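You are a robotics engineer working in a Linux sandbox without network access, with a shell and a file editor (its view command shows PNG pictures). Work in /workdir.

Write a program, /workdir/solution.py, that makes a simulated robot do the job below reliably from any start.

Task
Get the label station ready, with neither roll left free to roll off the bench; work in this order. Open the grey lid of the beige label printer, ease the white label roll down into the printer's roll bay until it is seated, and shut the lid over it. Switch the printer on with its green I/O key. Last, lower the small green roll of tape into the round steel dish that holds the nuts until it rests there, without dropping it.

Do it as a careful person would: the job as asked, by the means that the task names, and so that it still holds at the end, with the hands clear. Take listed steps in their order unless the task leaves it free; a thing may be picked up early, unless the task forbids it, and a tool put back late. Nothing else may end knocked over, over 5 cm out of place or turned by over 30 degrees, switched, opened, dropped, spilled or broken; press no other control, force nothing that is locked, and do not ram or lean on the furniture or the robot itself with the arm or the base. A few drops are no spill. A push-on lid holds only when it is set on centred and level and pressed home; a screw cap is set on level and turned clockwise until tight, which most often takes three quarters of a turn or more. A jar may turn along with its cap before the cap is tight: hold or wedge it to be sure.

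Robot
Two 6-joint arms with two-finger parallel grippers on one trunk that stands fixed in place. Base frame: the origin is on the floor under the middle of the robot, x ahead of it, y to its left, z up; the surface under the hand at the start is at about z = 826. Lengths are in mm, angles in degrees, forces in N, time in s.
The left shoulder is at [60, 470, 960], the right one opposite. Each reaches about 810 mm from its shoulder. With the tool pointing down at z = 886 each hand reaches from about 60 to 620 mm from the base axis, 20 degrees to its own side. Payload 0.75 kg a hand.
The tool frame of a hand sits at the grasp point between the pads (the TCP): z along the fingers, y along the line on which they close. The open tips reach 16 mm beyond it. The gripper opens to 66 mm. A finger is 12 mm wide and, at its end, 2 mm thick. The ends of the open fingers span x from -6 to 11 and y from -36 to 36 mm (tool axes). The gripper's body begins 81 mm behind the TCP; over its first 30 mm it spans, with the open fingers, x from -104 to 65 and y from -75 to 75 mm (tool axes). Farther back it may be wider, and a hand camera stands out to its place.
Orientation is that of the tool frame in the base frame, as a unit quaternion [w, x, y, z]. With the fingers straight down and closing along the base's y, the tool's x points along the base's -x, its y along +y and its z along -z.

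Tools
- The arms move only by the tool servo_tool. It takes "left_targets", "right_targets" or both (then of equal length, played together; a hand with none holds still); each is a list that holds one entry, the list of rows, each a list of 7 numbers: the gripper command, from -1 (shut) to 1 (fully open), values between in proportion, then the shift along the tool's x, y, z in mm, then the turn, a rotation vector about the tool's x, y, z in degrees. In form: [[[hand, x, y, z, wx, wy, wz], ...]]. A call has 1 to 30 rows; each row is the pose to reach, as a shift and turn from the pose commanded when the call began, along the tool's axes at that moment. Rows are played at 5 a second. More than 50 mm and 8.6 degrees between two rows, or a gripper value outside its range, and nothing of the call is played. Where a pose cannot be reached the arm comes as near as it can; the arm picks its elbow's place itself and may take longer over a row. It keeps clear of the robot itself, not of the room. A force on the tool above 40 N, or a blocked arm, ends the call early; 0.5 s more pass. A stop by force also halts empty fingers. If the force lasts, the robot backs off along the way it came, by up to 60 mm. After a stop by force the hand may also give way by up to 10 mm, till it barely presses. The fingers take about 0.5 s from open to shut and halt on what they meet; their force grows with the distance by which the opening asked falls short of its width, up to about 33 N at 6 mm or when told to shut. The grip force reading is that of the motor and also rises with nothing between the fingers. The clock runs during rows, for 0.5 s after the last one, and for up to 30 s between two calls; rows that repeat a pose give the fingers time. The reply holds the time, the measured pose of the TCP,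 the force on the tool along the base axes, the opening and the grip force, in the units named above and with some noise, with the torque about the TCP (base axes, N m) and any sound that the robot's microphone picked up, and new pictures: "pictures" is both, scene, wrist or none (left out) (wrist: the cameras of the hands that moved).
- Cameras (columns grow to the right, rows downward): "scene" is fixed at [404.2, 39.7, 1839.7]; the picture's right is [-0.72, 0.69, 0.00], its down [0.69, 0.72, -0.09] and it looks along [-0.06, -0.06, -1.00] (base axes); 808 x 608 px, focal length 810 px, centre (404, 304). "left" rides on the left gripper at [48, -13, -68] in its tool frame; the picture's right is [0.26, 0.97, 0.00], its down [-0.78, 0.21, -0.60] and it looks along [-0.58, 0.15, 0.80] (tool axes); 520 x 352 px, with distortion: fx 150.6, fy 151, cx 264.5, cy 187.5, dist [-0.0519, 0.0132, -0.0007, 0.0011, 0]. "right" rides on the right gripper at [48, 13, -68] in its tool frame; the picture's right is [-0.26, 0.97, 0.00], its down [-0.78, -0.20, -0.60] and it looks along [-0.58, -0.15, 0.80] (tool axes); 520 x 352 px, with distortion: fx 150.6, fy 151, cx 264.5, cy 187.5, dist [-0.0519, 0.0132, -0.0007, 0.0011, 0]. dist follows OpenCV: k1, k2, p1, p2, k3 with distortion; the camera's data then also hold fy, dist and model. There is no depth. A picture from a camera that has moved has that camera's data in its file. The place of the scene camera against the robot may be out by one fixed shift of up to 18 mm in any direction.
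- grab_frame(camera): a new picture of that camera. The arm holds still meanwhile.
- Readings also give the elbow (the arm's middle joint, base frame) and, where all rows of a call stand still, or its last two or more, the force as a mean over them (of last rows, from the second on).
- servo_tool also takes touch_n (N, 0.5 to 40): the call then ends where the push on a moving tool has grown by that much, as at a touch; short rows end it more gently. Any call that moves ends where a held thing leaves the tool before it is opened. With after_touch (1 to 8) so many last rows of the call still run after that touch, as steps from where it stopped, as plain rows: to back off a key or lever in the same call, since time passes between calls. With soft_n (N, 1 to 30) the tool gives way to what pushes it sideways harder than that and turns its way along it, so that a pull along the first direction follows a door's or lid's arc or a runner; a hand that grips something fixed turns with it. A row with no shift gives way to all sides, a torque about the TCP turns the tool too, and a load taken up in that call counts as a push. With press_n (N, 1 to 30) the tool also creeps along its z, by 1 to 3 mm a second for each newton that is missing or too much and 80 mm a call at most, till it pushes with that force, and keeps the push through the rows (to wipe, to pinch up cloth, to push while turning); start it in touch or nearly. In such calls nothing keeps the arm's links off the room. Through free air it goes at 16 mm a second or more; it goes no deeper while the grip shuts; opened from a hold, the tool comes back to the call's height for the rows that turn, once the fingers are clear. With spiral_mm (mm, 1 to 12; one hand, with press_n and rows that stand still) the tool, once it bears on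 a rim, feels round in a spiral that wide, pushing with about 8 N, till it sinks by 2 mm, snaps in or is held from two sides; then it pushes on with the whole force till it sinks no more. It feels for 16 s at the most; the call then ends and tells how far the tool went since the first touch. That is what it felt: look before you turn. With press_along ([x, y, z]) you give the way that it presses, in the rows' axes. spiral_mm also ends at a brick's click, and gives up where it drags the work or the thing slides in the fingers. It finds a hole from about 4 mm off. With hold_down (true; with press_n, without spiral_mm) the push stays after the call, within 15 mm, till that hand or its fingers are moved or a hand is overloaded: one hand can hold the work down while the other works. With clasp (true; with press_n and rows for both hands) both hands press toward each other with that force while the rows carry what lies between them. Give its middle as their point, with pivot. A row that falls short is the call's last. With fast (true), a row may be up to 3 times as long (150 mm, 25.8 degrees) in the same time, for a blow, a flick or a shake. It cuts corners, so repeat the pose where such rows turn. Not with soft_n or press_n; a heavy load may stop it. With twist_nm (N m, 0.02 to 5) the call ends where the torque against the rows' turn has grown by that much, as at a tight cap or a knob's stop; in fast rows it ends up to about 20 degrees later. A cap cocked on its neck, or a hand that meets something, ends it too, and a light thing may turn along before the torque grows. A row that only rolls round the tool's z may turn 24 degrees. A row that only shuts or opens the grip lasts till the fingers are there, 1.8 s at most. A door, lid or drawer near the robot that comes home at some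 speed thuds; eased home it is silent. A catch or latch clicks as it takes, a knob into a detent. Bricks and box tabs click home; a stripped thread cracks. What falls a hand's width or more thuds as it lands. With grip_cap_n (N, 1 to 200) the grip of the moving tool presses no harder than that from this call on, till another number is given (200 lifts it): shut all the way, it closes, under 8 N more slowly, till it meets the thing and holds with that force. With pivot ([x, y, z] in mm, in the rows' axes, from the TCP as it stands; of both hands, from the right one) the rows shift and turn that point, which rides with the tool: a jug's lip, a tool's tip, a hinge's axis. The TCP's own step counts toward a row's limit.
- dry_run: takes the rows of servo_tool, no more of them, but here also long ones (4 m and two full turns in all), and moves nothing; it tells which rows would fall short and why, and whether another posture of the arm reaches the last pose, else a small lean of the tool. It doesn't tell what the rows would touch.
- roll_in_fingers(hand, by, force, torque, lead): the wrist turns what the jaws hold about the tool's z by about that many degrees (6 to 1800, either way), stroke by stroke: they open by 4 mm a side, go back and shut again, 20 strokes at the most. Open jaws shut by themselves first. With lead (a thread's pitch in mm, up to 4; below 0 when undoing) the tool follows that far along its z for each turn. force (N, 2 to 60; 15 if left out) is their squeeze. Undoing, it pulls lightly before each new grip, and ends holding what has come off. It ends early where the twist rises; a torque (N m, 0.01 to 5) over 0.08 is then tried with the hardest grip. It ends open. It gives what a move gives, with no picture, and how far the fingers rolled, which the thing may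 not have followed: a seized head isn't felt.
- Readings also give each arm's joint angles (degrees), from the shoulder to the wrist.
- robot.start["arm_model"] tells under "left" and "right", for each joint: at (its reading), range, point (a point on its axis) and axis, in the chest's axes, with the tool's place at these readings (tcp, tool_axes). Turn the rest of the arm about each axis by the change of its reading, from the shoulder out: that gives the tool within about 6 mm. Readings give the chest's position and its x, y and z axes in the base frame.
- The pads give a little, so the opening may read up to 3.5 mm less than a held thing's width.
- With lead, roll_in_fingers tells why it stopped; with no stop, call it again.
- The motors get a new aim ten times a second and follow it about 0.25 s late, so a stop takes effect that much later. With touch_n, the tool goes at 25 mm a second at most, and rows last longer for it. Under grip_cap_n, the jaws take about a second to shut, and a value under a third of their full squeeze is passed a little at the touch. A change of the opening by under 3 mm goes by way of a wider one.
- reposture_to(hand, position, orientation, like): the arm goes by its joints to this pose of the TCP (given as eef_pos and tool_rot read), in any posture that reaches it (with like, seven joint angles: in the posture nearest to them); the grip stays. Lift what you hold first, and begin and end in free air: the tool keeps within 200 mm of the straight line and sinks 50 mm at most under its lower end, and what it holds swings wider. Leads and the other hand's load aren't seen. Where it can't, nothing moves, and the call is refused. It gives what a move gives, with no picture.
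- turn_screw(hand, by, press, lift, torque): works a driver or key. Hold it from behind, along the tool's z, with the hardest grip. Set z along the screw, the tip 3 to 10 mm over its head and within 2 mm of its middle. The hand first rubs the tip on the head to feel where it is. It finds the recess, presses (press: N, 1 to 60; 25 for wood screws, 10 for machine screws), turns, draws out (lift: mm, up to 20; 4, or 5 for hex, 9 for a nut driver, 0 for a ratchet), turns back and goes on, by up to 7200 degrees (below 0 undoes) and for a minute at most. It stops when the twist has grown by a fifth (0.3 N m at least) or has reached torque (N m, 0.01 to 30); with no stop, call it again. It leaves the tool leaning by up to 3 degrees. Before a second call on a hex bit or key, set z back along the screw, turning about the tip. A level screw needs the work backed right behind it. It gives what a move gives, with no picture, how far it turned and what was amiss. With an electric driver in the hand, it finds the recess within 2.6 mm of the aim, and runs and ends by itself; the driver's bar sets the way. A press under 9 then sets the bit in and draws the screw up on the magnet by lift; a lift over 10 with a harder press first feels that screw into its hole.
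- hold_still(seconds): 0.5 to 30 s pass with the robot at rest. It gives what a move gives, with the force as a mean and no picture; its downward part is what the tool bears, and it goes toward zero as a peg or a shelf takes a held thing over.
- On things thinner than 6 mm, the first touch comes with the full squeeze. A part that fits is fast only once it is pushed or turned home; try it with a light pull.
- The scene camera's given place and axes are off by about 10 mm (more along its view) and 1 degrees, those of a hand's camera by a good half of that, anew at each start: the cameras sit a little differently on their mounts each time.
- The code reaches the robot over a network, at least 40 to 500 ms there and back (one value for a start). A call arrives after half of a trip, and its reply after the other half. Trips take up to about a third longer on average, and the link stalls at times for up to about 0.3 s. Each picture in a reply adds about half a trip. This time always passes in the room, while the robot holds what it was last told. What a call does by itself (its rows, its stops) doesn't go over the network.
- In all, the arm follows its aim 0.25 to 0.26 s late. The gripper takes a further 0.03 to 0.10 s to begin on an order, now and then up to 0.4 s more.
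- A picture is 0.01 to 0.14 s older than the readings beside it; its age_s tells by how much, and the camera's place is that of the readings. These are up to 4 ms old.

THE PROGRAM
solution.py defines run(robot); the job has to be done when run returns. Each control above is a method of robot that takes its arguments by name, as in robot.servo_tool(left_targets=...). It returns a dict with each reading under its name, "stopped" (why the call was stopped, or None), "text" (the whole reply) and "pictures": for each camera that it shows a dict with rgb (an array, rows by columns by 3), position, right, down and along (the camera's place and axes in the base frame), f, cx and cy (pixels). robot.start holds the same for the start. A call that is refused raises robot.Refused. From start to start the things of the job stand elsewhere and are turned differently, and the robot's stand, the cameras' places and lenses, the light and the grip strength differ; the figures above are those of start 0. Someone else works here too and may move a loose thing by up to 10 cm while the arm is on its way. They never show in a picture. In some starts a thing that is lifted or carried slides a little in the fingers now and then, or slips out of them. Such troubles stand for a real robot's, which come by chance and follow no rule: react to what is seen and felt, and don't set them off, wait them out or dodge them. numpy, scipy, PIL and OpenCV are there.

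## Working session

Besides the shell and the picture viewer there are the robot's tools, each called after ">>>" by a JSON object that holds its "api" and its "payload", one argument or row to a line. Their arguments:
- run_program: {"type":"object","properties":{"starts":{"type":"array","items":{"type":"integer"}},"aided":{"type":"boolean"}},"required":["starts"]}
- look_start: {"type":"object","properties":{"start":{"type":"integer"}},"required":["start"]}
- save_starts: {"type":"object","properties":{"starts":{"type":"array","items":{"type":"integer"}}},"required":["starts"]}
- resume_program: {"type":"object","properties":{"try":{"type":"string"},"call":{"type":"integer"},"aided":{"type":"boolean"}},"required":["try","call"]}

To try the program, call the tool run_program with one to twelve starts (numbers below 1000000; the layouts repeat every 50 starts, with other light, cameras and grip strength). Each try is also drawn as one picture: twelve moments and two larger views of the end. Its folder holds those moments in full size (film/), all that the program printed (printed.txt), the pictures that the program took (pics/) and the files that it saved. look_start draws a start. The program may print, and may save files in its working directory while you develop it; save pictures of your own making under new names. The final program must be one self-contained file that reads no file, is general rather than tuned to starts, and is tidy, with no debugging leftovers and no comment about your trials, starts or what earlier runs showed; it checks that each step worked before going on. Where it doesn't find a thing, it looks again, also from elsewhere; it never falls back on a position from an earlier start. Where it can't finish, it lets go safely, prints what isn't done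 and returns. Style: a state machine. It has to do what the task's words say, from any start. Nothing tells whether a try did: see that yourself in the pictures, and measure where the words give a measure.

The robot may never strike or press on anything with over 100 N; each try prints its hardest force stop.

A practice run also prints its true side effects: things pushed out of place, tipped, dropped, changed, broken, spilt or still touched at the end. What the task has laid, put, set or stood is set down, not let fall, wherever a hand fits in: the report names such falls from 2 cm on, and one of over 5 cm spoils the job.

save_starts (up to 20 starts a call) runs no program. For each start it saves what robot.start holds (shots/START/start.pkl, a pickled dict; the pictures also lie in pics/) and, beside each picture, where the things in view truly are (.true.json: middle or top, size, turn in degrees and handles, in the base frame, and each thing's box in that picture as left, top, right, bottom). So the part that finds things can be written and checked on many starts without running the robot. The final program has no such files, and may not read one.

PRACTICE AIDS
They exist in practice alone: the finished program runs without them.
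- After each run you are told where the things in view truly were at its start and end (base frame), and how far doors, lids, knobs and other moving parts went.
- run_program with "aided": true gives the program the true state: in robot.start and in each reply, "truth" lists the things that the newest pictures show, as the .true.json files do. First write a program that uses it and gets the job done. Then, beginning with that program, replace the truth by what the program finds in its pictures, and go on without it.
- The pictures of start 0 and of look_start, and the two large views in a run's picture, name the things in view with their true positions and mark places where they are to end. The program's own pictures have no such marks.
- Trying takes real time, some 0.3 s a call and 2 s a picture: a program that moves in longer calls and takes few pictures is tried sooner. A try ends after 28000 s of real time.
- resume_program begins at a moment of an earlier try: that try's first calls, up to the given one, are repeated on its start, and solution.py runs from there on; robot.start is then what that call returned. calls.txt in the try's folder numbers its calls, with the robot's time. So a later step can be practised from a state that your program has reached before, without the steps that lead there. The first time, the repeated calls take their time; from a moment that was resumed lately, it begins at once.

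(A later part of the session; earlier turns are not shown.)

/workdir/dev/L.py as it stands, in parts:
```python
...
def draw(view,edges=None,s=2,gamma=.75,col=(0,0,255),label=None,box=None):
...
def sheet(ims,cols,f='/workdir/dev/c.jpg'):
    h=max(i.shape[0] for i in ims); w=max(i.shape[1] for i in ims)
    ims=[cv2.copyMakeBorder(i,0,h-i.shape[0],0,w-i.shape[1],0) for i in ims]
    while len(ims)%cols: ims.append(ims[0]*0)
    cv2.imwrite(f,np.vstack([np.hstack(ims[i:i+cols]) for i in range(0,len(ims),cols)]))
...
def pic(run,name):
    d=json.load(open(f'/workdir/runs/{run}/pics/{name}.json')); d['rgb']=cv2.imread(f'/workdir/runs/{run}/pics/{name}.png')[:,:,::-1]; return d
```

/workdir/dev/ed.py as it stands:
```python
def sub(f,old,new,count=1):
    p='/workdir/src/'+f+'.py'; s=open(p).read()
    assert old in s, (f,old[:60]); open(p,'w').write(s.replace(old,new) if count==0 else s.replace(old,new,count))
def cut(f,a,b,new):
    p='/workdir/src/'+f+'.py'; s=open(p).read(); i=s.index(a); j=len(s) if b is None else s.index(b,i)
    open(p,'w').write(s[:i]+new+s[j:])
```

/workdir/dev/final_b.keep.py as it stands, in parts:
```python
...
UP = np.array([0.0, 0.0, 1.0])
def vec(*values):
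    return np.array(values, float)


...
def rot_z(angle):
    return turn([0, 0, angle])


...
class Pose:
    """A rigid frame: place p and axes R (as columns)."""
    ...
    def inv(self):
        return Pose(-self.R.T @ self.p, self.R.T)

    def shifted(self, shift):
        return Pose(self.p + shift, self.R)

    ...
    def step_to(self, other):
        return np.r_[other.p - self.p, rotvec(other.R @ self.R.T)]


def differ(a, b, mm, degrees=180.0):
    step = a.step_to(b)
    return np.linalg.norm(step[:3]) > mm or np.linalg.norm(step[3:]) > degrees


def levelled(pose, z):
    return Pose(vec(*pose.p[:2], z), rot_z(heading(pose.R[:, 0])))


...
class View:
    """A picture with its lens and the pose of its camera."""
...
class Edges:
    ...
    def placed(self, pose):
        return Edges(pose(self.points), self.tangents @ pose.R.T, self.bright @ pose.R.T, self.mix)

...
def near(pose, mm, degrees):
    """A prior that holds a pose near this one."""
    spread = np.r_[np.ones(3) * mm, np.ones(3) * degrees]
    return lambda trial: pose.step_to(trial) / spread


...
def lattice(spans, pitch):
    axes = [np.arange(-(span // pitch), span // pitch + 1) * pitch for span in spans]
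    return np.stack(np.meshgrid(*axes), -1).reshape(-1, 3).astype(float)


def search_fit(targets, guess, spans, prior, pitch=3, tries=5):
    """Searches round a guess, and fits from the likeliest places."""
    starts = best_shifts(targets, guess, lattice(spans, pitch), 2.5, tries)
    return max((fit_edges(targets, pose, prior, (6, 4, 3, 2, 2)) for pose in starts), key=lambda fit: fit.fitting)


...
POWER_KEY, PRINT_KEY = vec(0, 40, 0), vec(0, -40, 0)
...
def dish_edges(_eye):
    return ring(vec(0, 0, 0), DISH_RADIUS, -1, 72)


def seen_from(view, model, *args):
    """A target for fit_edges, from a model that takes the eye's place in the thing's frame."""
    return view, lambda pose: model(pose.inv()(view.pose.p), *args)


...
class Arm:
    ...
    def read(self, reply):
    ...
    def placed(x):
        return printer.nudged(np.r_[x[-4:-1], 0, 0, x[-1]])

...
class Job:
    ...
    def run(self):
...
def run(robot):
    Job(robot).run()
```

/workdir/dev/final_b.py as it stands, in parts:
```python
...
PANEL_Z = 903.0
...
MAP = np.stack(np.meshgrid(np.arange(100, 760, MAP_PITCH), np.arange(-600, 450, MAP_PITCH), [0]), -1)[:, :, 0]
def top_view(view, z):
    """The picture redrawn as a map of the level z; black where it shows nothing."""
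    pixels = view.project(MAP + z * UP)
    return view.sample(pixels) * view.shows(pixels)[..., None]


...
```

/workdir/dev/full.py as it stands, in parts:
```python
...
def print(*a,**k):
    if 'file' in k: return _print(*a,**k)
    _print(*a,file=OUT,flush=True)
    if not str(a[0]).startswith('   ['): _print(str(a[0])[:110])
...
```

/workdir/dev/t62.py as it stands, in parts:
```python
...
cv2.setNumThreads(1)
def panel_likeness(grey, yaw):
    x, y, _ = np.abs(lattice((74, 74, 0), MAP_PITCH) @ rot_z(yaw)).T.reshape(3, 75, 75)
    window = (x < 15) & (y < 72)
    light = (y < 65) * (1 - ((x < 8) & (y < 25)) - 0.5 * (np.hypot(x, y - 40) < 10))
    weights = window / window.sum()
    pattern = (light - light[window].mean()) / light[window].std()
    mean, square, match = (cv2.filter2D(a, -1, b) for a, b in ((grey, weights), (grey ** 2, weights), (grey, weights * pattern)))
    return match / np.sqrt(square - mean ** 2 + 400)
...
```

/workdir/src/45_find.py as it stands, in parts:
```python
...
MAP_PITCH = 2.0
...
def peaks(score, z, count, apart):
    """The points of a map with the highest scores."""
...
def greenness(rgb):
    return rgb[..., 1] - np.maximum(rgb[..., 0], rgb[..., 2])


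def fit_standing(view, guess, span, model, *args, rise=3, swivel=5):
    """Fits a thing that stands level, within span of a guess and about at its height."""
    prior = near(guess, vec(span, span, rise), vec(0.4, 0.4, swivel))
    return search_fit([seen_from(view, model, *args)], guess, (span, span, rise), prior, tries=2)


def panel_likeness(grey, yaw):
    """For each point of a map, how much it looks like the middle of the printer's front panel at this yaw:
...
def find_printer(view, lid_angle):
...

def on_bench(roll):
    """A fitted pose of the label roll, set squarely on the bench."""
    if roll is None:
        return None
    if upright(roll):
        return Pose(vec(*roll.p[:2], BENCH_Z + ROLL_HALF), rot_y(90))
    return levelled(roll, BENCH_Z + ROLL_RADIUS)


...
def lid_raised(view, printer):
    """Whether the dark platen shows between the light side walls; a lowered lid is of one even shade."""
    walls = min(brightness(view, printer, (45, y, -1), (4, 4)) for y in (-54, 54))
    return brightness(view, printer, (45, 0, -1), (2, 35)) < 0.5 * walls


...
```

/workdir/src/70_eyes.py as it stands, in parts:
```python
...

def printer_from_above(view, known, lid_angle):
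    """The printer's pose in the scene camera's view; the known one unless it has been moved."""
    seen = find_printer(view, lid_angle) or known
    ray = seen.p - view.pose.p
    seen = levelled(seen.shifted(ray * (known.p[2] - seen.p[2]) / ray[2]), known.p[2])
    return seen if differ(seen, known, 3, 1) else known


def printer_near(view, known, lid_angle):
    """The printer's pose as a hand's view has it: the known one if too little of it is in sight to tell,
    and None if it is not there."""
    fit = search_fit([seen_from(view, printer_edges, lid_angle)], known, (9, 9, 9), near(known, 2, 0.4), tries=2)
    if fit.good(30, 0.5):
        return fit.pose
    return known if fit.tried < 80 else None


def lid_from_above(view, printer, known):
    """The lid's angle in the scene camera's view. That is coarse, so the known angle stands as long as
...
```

View /workdir/dev/c.jpg

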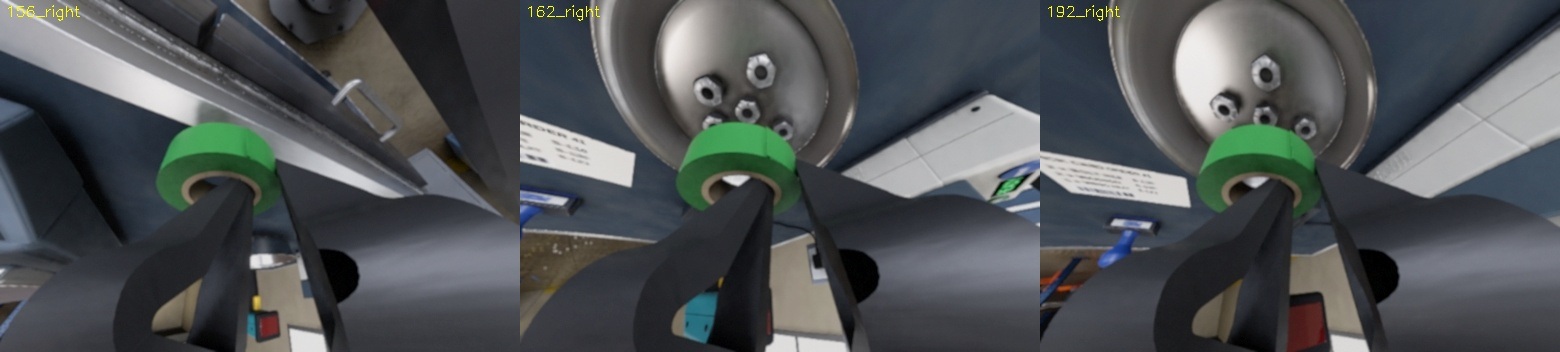

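```bash
cd /workdir && cat > dev/t67.py <<'E'
exec(open('dev/L.py').read())
import os
from multiprocessing import Pool
cv2.setNumThreads(1)
def one(run):
    names=sorted(n[:-4] for n in os.listdir(f'runs/{run}/pics') if n.endswith('.png'))
    if 'is ready' not in open(f'runs/{run}/printed.txt').read(): return None
    out=[]
    for n in [names[-2]]+(['162_right'] if run=='031_start33' else []):
        v=View(pic(run,n)); sv=View(pic(run,names[-1])); P=find_printer(sv,0)
        TP=Pose([305+50*round((P.p[0]-305)/50),45+50*round((P.p[1]-45)/50),903]); 
        g=(greenness(v.rgb)>25).astype(np.uint8); k,lab,st,_=cv2.connectedComponentsWithStats(g); big=1+st[1:,4].argmax()
        hull=cv2.convexHull(np.argwhere(lab==big)[:,::-1].astype(np.int32)); cv2.fillConvexPoly(v.hidden,hull,255); cv2.polylines(v.hidden,[hull],True,255,8); v.hidden[165:]=255
        D=Pose(vec(TP.p[0]+135,TP.p[1]-205,868))
        f=search_fit([seen_from(v,dish_edges)],D,(45,45,24),near(D,30,5),tries=8)
        out.append((run,n,f.fitting,f.tried,draw(v,dish_edges(0).placed(f.pose),s=.75,label=f'{run[9:]} {f.fitting}/{f.tried}',box=(0,0,520,220))))
    return out
runs=sorted(d.split('/')[-1] for a in ('028','031') for d in glob.glob(f'runs/{a}_start*'))
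with Pool(2) as p: R=[x for o in p.map(one,runs) if o for x in o]
sheet([r[4] for r in R],4)
E
python dev/t67.py; grep -n "def plan_dish" -A22 src/65_plans.py
```

```text
113:def plan_dish(world, arm, held):
114-    """The way to set the held tape level on the nuts."""
115-    plans = []
116-    for yaw in range(-180, 180, 15):
117-        pose = Pose(world.dish(RESTING_TAPE), rot_z(yaw)) @ held.inv()
118-        turning = np.linalg.norm(rotvec(pose.R @ arm.pose.R.T))
119-        plans.append((turning / 15, arm, [(pose.shifted(rise * UP), TAPE_WIDE) for rise in (OVER_DISH, 0)], yaw))
120-    return choose(plans, world.shapes("dish", "tape"))
121-
122-
123-def plan_tape(world, arms):
124-    """A grip on the tape with which the hand also gets down into the dish."""
125-    plans, resting = [], Pose(world.dish(RESTING_TAPE))
126-    for arm, dip, hand in product(arms, range(85, 45, -5), (-1, 1)):
127-        grips = [pointing(arm.side * azimuth, dip) for azimuth in range(-30, 121, 15)]
128-        at_dish = max(arm.rate(onto_tape(resting, axes, hand)[2:], world.shapes("dish", "tape"))[0] for axes in grips)
129-        cost = (85 - dip) / 8 + max(12 - at_dish, 0) + 3 * (arm.side < 0)
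130-        for axes in grips if at_dish > 3 else ():
131-            askew = abs(heading(axes[:, 2]) - 40 * arm.side)
132-            plans.append((cost + askew / 30, arm, onto_tape(world.tape, axes, hand), (arm, axes, hand)))
133-    return choose(plans, world.shapes("tape"))multiprocessing.pool.RemoteTraceback: 
"""
Traceback (most recent call last):
  File "/workdir/dev/t67.py", line 11, in one
    TP=Pose([305+50*round((P.p[0]-305)/50),45+50*round((P.p[1]-45)/50),903]);
                           ^^^
AttributeError: 'NoneType' object has no attribute 'p'
"""

The above exception was the direct cause of the following exception:

Traceback (most recent call last):
  File "/workdir/dev/t67.py", line 19, in <module>
    with Pool(2) as p: R=[x for o in p.map(one,runs) if o for x in o]
                                     ~~~~~^^^^^^^^^^
AttributeError: 'NoneType' object has no attribute 'p'
```

View /workdir/dev/c.jpg

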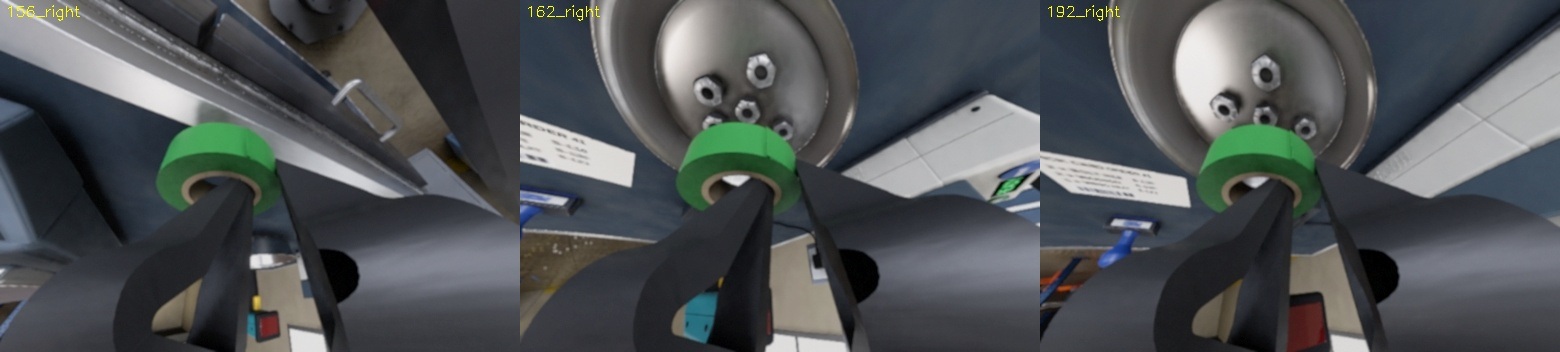

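```bash
cd /workdir && cat > dev/t68.py <<'E'
exec(open('dev/L.py').read())
import os
from multiprocessing import Pool
cv2.setNumThreads(1)
old={}; exec(open('dev/final_b.py').read(),old)
_b=best_of
def best_of(f,p,sh):
    global last; last=f; return _b(f,p,sh)
def one(run):
    names=sorted(n[:-4] for n in os.listdir(f'runs/{run}/pics') if n.endswith('.png'))
    n=[n for n in names if 'scene' in n][-1]; d=pic(run,n); v=View(d); Q=old['find_printer'](old['View'](d),0)
    grey=top_view(v,PANEL_Z).mean(-1); L=np.max([panel_likeness(grey,y) for y in range(0,180,5)],0)
    near_=np.linalg.norm(MAP[...,:2]-Q.p[:2],axis=-1)<25 if Q else None
    P=find_printer(v,0)
    return run,n,names[-1],P is not None,Q is not None,(round(float(L[near_].max()),2),round(float(L[~near_].max()),2),np.round(MAP[np.unravel_index((L*near_).argmax(),L.shape)][:2]-Q.p[:2])) if Q else None,[round(f.fitting/max(f.tried,80),2) for f in last]
runs=sorted(d.split('/')[-1] for a in ('028','031') for d in glob.glob(f'runs/{a}_start*'))
with Pool(2) as p:
    for r in p.map(one,runs): print(*r)
E
python dev/t68.py
```

```text
028_start20 196_scene 196_scene False True (0.34, 0.48, array([-7.,  4.])) [0.38, 0.17, 0.36, 0.25, 0.26, 0.23, 0.18, 0.27]
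028_start21 197_scene 197_scene True True (0.56, 0.48, array([-3.,  1.])) [0.3, 0.94, 0.27, 0.23, 0.28, 0.28, 0.21, 0.32]
028_start22 167_scene 167_scene True True (0.54, 0.5, array([-2.,  6.])) [0.37, 0.92, 0.17, 0.09, 0.32, 0.25, 0.16, 0.08]
028_start23 196_scene 196_scene True True (0.73, 0.49, array([-1.,  0.])) [0.98, 0.3, 0.19, 0.19, 0.17, 0.22, 0.3, 0.24]
028_start24 264_scene 264_scene True True (0.72, 0.51, array([-4., 13.])) [0.24, 0.67, 0.22, 0.16, 0.18, 0.17, 0.15, 0.23]
028_start25 181_scene 181_scene True True (0.55, 0.51, array([-5.,  1.])) [0.84, 0.42, 0.04, 0.03, 0.17, 0.2, 0.11, 0.11]
028_start26 209_scene 209_scene True True (0.54, 0.47, array([-4.,  2.])) [0.29, 0.95, 0.26, 0.23, 0.27, 0.34, 0.25, 0.21]
028_start27 193_scene 193_scene True True (0.64, 0.51, array([-1.,  0.])) [0.35, 0.91, 0.22, 0.28, 0.42, 0.31, 0.45, 0.28]
028_start28 190_scene 190_scene True True (0.53, 0.46, array([-2.,  1.])) [0.37, 0.98, 0.23, 0.11, 0.29, 0.24, 0.21, 0.22]
028_start29 198_scene 198_scene True True (0.49, 0.45, array([-5.,  6.])) [0.3, 0.97, 0.15, 0.18, 0.3, 0.21, 0.18, 0.19]
028_start30 172_scene 172_scene True True (0.67, 0.49, array([-1.,  1.])) [0.97, 0.33, 0.33, 0.2, 0.48, 0.31, 0.31, 0.3]
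028_start31 174_scene 174_scene True True (0.59, 0.45, array([-3.,  2.])) [0.36, 0.99, 0.24, 0.22, 0.18, 0.27, 0.23, 0.18]
031_start32 185_scene 185_scene True True (0.49, 0.47, array([-3.,  3.])) [0.36, 0.96, 0.15, 0.09, 0.27, 0.11, 0.29, 0.21]
031_start33 201_scene 201_scene True True (0.54, 0.46, array([-2.,  2.])) [0.29, 0.97, 0.17, 0.09, 0.24, 0.16, 0.13, 0.11]
031_start34 230_scene 230_scene True True (0.64, 0.47, array([ 5., -1.])) [0.86, 0.29, 0.1, 0.15, 0.17, 0.17, 0.4, 0.13]
031_start35 180_scene 180_scene True True (0.48, 0.52, array([-2., -0.])) [0.28, 0.2, 0.26, 0.93, 0.31, 0.27, 0.24, 0.19]
031_start36 177_scene 177_scene True True (0.46, 0.48, array([-4.,  4.])) [0.17, 0.18, 0.2, 0.19, 0.31, 0.96, 0.36, 0.19]
031_start37 225_scene 225_scene True False None [0.91, 0.44, 0.11, 0.21, 0.18, 0.21, 0.28, 0.23]
031_start38 168_scene 168_scene True True (0.49, 0.47, array([-1., -1.])) [0.98, 0.31, 0.34, 0.14, 0.11, 0.16, 0.14, 0.2]
031_start39 197_scene 197_scene True True (0.65, 0.46, array([-2., -3.])) [0.27, 0.92, 0.13, 0.1, 0.14, 0.12, 0.14, 0.09]
031_start40 189_scene 189_scene True True (0.47, 0.48, array([-4.,  2.])) [0.34, 0.21, 0.33, 0.97, 0.37, 0.24, 0.27, 0.23]
031_start41 176_scene 176_scene True True (0.59, 0.46, array([-3.,  1.])) [0.24, 0.97, 0.14, 0.28, 0.16, 0.12, 0.16, 0.12]
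031_start42 191_scene 191_scene True True (0.68, 0.46, array([-3.,  0.])) [0.45, 0.85, 0.13, 0.21, 0.18, 0.38, 0.15, 0.2]
031_start43 182_scene 182_scene True True (0.59, 0.45, array([-5.,  3.])) [0.28, 0.98, 0.11, 0.16, 0.23, 0.19, 0.12, 0.17]
```

```bash
cd /workdir && cat > /tmp/e3.py <<'E'
exec(open('/workdir/dev/ed.py').read())
cut('45_find','def panel_likeness(','def on_bench(','''def panel_likeness(red, yaw):
    """For each point of a map, how much it looks like the middle of the printer's front panel at this yaw:
    a light strip with the display between two keys. In red light all three are dark, lit or not."""
    x, y, _ = np.abs(lattice((74, 74, 0), MAP_PITCH) @ rot_z(yaw)).T.reshape(3, 75, 75)
    window = (x < 15) & (y < 72)
    light = (y < 65) * (1 - ((x < 8) & (y < 25)) - 0.7 * (np.hypot(x, y - POWER_KEY[1]) < 10))
    weights = window / window.sum()
    pattern = weights * (light - light[window].mean()) / light[window].std()
    variance = cv2.filter2D(red ** 2, -1, weights) - cv2.filter2D(red, -1, weights) ** 2
    return cv2.filter2D(red, -1, pattern) / np.sqrt(variance + 400)


def find_printer(view, lid_angle):
    red, yaws, fits = top_view(view, PANEL_Z)[..., 0], np.arange(0, 180, 5), []
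    likeness = np.stack([panel_likeness(red, yaw) for yaw in yaws], -1)
    for point in peaks(likeness.max(-1), PANEL_Z, 4, 30):
        yaw = yaws[likeness[np.all(MAP + PANEL_Z * UP == point, -1)].argmax()]
        fits += [fit_standing(view, Pose(point, rot_z(yaw + way)), 9, printer_edges, lid_angle, rise=12)
                 for way in (0, 180)]
    return best_of(fits, 40, 0.55)


''')
E
python /tmp/e3.py; sed -i 's/grey=top_view(v,PANEL_Z).mean(-1)/grey=top_view(v,PANEL_Z)[...,0]/' dev/t68.py dev/t62.py; python - <<'E'
s=open('/workdir/dev/t62.py').read(); i=s.index('def panel_likeness'); j=s.index('def one'); open('/workdir/dev/t62.py','w').write(s[:i]+s[j:])
E
python dev/t68.py; python dev/t62.py
```

```text
028_start20 196_scene 196_scene True True (0.42, 0.48, array([-7.,  4.])) [0.36, 0.16, 0.38, 0.21, 0.18, 0.24, 0.91, 0.33]
028_start21 197_scene 197_scene True True (0.57, 0.46, array([-3.,  1.])) [0.29, 0.94, 0.28, 0.27, 0.36, 0.13, 0.27, 0.24]
028_start22 167_scene 167_scene True True (0.57, 0.53, array([-2.,  6.])) [0.37, 0.92, 0.17, 0.11, 0.18, 0.09, 0.32, 0.25]
028_start23 196_scene 196_scene True True (0.74, 0.5, array([-1.,  0.])) [0.98, 0.33, 0.3, 0.29, 0.26, 0.32, 0.34, 0.26]
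028_start24 264_scene 264_scene True True (0.7, 0.53, array([-4., 13.])) [0.67, 0.25, 0.22, 0.17, 0.19, 0.2, 0.15, 0.26]
028_start25 181_scene 181_scene True True (0.55, 0.54, array([-5.,  1.])) [0.84, 0.43, 0.04, 0.03, 0.16, 0.11, 0.12, 0.11]
028_start26 209_scene 209_scene True True (0.52, 0.48, array([-4.,  2.])) [0.29, 0.95, 0.26, 0.24, 0.24, 0.2, 0.26, 0.33]
028_start27 193_scene 193_scene True True (0.67, 0.52, array([-1.,  0.])) [0.91, 0.39, 0.25, 0.27, 0.42, 0.34, 0.44, 0.27]
028_start28 190_scene 190_scene True True (0.58, 0.47, array([-2.,  1.])) [0.37, 0.98, 0.29, 0.25, 0.24, 0.11, 0.11, 0.09]
028_start29 198_scene 198_scene True True (0.54, 0.48, array([-5.,  4.])) [0.97, 0.28, 0.14, 0.21, 0.18, 0.22, 0.26, 0.25]
028_start30 172_scene 172_scene True True (0.68, 0.51, array([-1.,  1.])) [0.97, 0.32, 0.39, 0.19, 0.31, 0.25, 0.33, 0.21]
028_start31 174_scene 174_scene True True (0.6, 0.45, array([-3.,  2.])) [0.36, 0.99, 0.22, 0.2, 0.22, 0.29, 0.22, 0.17]
031_start32 185_scene 185_scene True True (0.52, 0.48, array([-3.,  3.])) [0.36, 0.96, 0.14, 0.09, 0.29, 0.2, 0.21, 0.12]
031_start33 201_scene 201_scene True True (0.55, 0.47, array([-2.,  2.])) [0.3, 0.97, 0.25, 0.09, 0.14, 0.1, 0.16, 0.1]
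031_start34 230_scene 230_scene True True (0.69, 0.45, array([ 5., -1.])) [0.86, 0.29, 0.26, 0.17, 0.22, 0.2, 0.4, 0.13]
031_start35 180_scene 180_scene True True (0.55, 0.52, array([-2., -0.])) [0.93, 0.34, 0.27, 0.21, 0.33, 0.3, 0.26, 0.19]
031_start36 177_scene 177_scene True True (0.49, 0.49, array([-4.,  4.])) [0.17, 0.23, 0.31, 0.96, 0.2, 0.19, 0.16, 0.23]
031_start37 225_scene 225_scene True False None [0.91, 0.42, 0.26, 0.21, 0.29, 0.24, 0.18, 0.21]
031_start38 168_scene 168_scene True True (0.54, 0.46, array([-1., -1.])) [0.98, 0.28, 0.11, 0.16, 0.15, 0.2, 0.13, 0.16]
031_start39 197_scene 197_scene True True (0.66, 0.49, array([-2., -3.])) [0.28, 0.91, 0.15, 0.11, 0.21, 0.11, 0.15, 0.12]
031_start40 189_scene 189_scene True True (0.5, 0.47, array([-4.,  2.])) [0.34, 0.97, 0.34, 0.25, 0.26, 0.17, 0.16, 0.18]
031_start41 176_scene 176_scene True True (0.61, 0.45, array([-3.,  1.])) [0.24, 0.97, 0.16, 0.15, 0.16, 0.12, 0.16, 0.14]
031_start42 191_scene 191_scene True True (0.7, 0.44, array([-3.,  0.])) [0.45, 0.84, 0.22, 0.23, 0.14, 0.19, 0.16, 0.2]
031_start43 182_scene 182_scene True True (0.61, 0.48, array([-5.,  3.])) [0.27, 0.98, 0.14, 0.15, 0.22, 0.19, 0.1, 0.15]
[(0, 142), (99, 1)] [0.   0.6  0.63 0.71] [0.46 0.51 0.56] 1.2047717571258545 Counter({2: 83, -2: 59, 0: 1})
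9 (0, 0.55, 0.42, -2)
106 (0, 0.54, 0.43, 2)
119 (0, 0.69, 0.55, 2)
138 (0, 0.52, 0.46, -2)
167 (99, 0, 0, 0)
171 (0, 0.58, 0.49, -2)
185 (0, 0.6, 0.47, -2)
205 (0, 0.61, 0.5, 2)
337 (0, 0.61, 0.47, 2)
37/000 (0, 0.74, 0.45, 2)
37/007 (0, 0.78, 0.46, 2)
37/225 (0, 0.78, 0.45, 2)
```

```bash
cd /workdir && cat > /tmp/e4.py <<'E'
exec(open('/workdir/dev/ed.py').read())
cut('70_eyes','def printer_from_above(','def printer_near(','''def printer_from_above(view, known, lid_angle):
    """The printer's pose in the scene camera's view; the known one unless it has been moved."""
    in_place = best_of([fit_standing(view, known, 6, printer_edges, lid_angle, rise=1)], 40, 0.7)
    seen = levelled(in_place or find_printer(view, lid_angle) or known, known.p[2])
    return seen if differ(seen, known, 3, 1) else known


''')
sub('45_find','''    a light strip with the display between two keys. In red light all three are dark, lit or not."""''','''    a light strip with the display between two keys, which are all darkest in the red channel."""''')
E
python /tmp/e4.py; cat > dev/t69.py <<'E'
exec(open('dev/L.py').read())
import os,time
from multiprocessing import Pool
cv2.setNumThreads(1)
_b=best_of
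def best_of(f,p,sh):
    info.append(f); return _b(f,p,sh)
def one(run):
    global info; info=[]
    names=sorted(n[:-4] for n in os.listdir(f'runs/{run}/pics') if n.endswith('scene.png'))[2:11]
    P0=find_printer(View(pic(run,names[0])),0); TP=levelled(P0,903); corr=TP@P0.inv(); o=run[4:]
    for n in names[1:]:
        v=View(pic(run,n)); v.pose=corr@v.pose; info=[]
        lid=lid_from_above(v,TP,92) if lid_raised(v,TP) else 0
        P=printer_from_above(v,TP,lid); f=info[0][0]
        o+=f' | {lid} {f.fitting/f.tried:.2f} {np.linalg.norm(TP.step_to(f.pose)[:2]):.1f}{"" if P is TP else " CHANGED"}'
    # believed pose is wrong by 15 / 40 mm
    for d in ((15,0,0),(0,15,0),(-40,10,0)):
        P=printer_from_above(v,TP.shifted(vec(*d)),lid); o+=f' moved:{np.linalg.norm(TP.step_to(P)[:2]):.1f}'
    return o
runs=sorted(d.split('/')[-1] for a in sys.argv[1:] for d in glob.glob(f'runs/{a}_start*'))
with Pool(2) as p: print('\n'.join(p.map(one,runs)))
E
python dev/t69.py 028 031; python dev/t67.py
```

```text
start20 | 0 0.91 0.0 | 92 0.90 0.3 | 92 0.90 0.3 | 92 0.81 0.1 | 0 0.91 0.1 | 0 0.91 0.1 | 0 0.91 0.1 moved:0.1 moved:0.3 moved:0.3
start21 | 0 0.93 0.0 | 92 0.92 0.5 | 92 0.92 0.5 | 92 0.84 0.4 | 0 0.93 0.0 | 0 0.93 0.0 | 0 0.93 0.0 moved:0.0 moved:0.0 moved:0.1
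start22 | 0 0.94 0.1 | 92 0.87 0.5 | 92 0.78 0.3 | 0 0.92 0.1 | 0 0.92 0.1 | 0 0.92 0.1 moved:0.5 moved:0.5 moved:0.5
start23 | 0 0.98 0.2 | 92 0.88 0.2 | 92 0.88 0.2 | 92 0.85 0.2 | 0 0.98 0.2 | 0 0.98 0.2 | 0 0.98 0.2 moved:0.3 moved:0.3 moved:0.3
start24 | 0 0.99 0.1 | 92 0.89 0.3 | 92 0.89 0.3 | 92 0.89 0.3 | 92 0.89 0.3 | 92 0.89 0.3 | 92 0.89 0.3 | 92 0.89 0.3 moved:0.2 moved:0.4 moved:0.2
start25 | 0 0.85 0.0 | 92 0.87 0.3 | 92 0.86 0.2 | 0 0.84 0.0 | 0 0.85 0.0 | 0 0.84 0.0 moved:0.1 moved:0.1 moved:0.1
start26 | 0 0.96 0.2 | 92 0.87 1.2 | 92 0.86 1.2 | 92 0.86 1.2 | 92 0.79 0.9 | 0 0.97 0.2 | 0 0.97 0.2 | 0 0.96 0.2 moved:0.2 moved:0.2 moved:0.2
start27 | 0 0.91 0.1 | 92 0.86 0.1 | 92 0.86 0.1 | 92 0.86 0.1 | 92 0.86 0.1 | 0 0.91 0.1 | 0 0.92 0.1 | 0 0.91 0.1 moved:0.1 moved:0.1 moved:0.1
start28 | 0 0.98 0.1 | 92 0.94 0.4 | 92 0.94 0.4 | 92 0.86 0.2 | 0 0.98 0.1 | 0 0.98 0.1 | 0 0.98 0.1 moved:0.1 moved:0.1 moved:0.1
start29 | 0 0.97 0.1 | 92 0.84 0.7 | 92 0.84 0.7 | 92 0.85 0.7 | 92 0.78 0.7 | 0 0.97 0.1 | 0 0.97 0.1 | 0 0.97 0.1 moved:0.2 moved:0.2 moved:0.2
start30 | 0 0.97 0.0 | 92 0.83 0.3 | 92 0.80 0.3 | 0 0.97 0.0 | 0 0.98 0.0 | 0 0.98 0.0 | 0 0.98 0.0 moved:0.0 moved:0.0 moved:0.0
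start31 | 0 0.98 0.1 | 92 0.95 0.2 | 92 0.89 0.2 | 0 0.98 0.1 | 0 0.98 0.1 | 0 0.98 0.1 moved:0.2 moved:0.2 moved:0.2
start32 | 0 0.96 0.2 | 92 0.84 0.2 | 92 0.84 0.2 | 92 0.77 0.2 | 0 0.96 0.3 | 0 0.96 0.3 | 0 0.96 0.3 moved:0.8 moved:0.8 moved:0.8
start33 | 0 0.98 0.2 | 92 0.88 0.2 | 92 0.82 0.2 | 0 0.98 0.2 | 0 0.98 0.2 | 0 0.97 0.2 | 0 0.97 0.2 moved:0.4 moved:0.4 moved:0.4
start34 | 0 0.85 0.0 | 92 0.92 0.1 | 92 0.92 0.1 | 92 0.92 0.1 | 92 0.92 0.1 | 92 0.87 0.1 | 0 0.86 0.0 | 0 0.86 0.0 moved:0.4 moved:0.4 moved:0.4
start35 | 0 0.92 0.1 | 92 0.84 0.5 | 92 0.80 0.4 | 0 0.92 0.1 | 0 0.92 0.1 | 0 0.92 0.1 moved:0.1 moved:0.1 moved:0.4
start36 | 0 0.95 0.1 | 92 0.90 0.6 | 92 0.82 0.5 | 0 0.95 0.1 | 0 0.94 0.2 | 0 0.94 0.2 moved:0.2 moved:0.1 moved:0.4
start37 | 0 0.90 0.0 | 0 0.90 0.0 | 0 0.90 0.0 | 0 0.90 0.0 | 0 0.90 0.0 | 0 0.90 0.0 | 0 0.90 0.0 | 0 0.90 0.0 moved:0.0 moved:0.0 moved:0.0
start38 | 0 0.98 0.0 | 92 0.96 0.6 | 92 0.90 0.5 | 0 0.98 0.0 | 0 0.98 0.0 | 0 0.98 0.0 moved:0.0 moved:0.1 moved:0.0
start39 | 0 0.90 0.0 | 92 0.87 0.2 | 92 0.87 0.2 | 92 0.81 0.2 | 0 0.89 0.0 | 0 0.90 0.0 | 0 0.90 0.0 moved:0.2 moved:0.2 moved:0.2
start40 | 0 0.98 0.1 | 92 0.92 0.3 | 92 0.81 0.3 | 0 0.98 0.2 | 0 0.98 0.2 | 0 0.98 0.2 | 0 0.98 0.2 moved:0.3 moved:0.3 moved:0.3
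start41 | 0 0.97 0.0 | 92 0.99 0.2 | 92 0.94 0.1 | 0 0.97 0.0 | 0 0.97 0.0 | 0 0.97 0.0 moved:0.9 moved:0.0 moved:0.1
start42 | 0 0.86 0.0 | 92 0.78 0.1 | 92 0.79 0.1 | 92 0.80 0.1 | 0 0.86 0.0 | 0 0.83 0.1 | 0 0.83 0.1 moved:0.1 moved:0.1 moved:0.1
start43 | 0 0.98 0.0 | 92 0.89 0.1 | 92 0.85 0.1 | 0 0.98 0.0 | 0 0.98 0.0 | 0 0.98 0.0 | 0 0.98 0.0 moved:0.0 moved:0.0 moved:0.0
```

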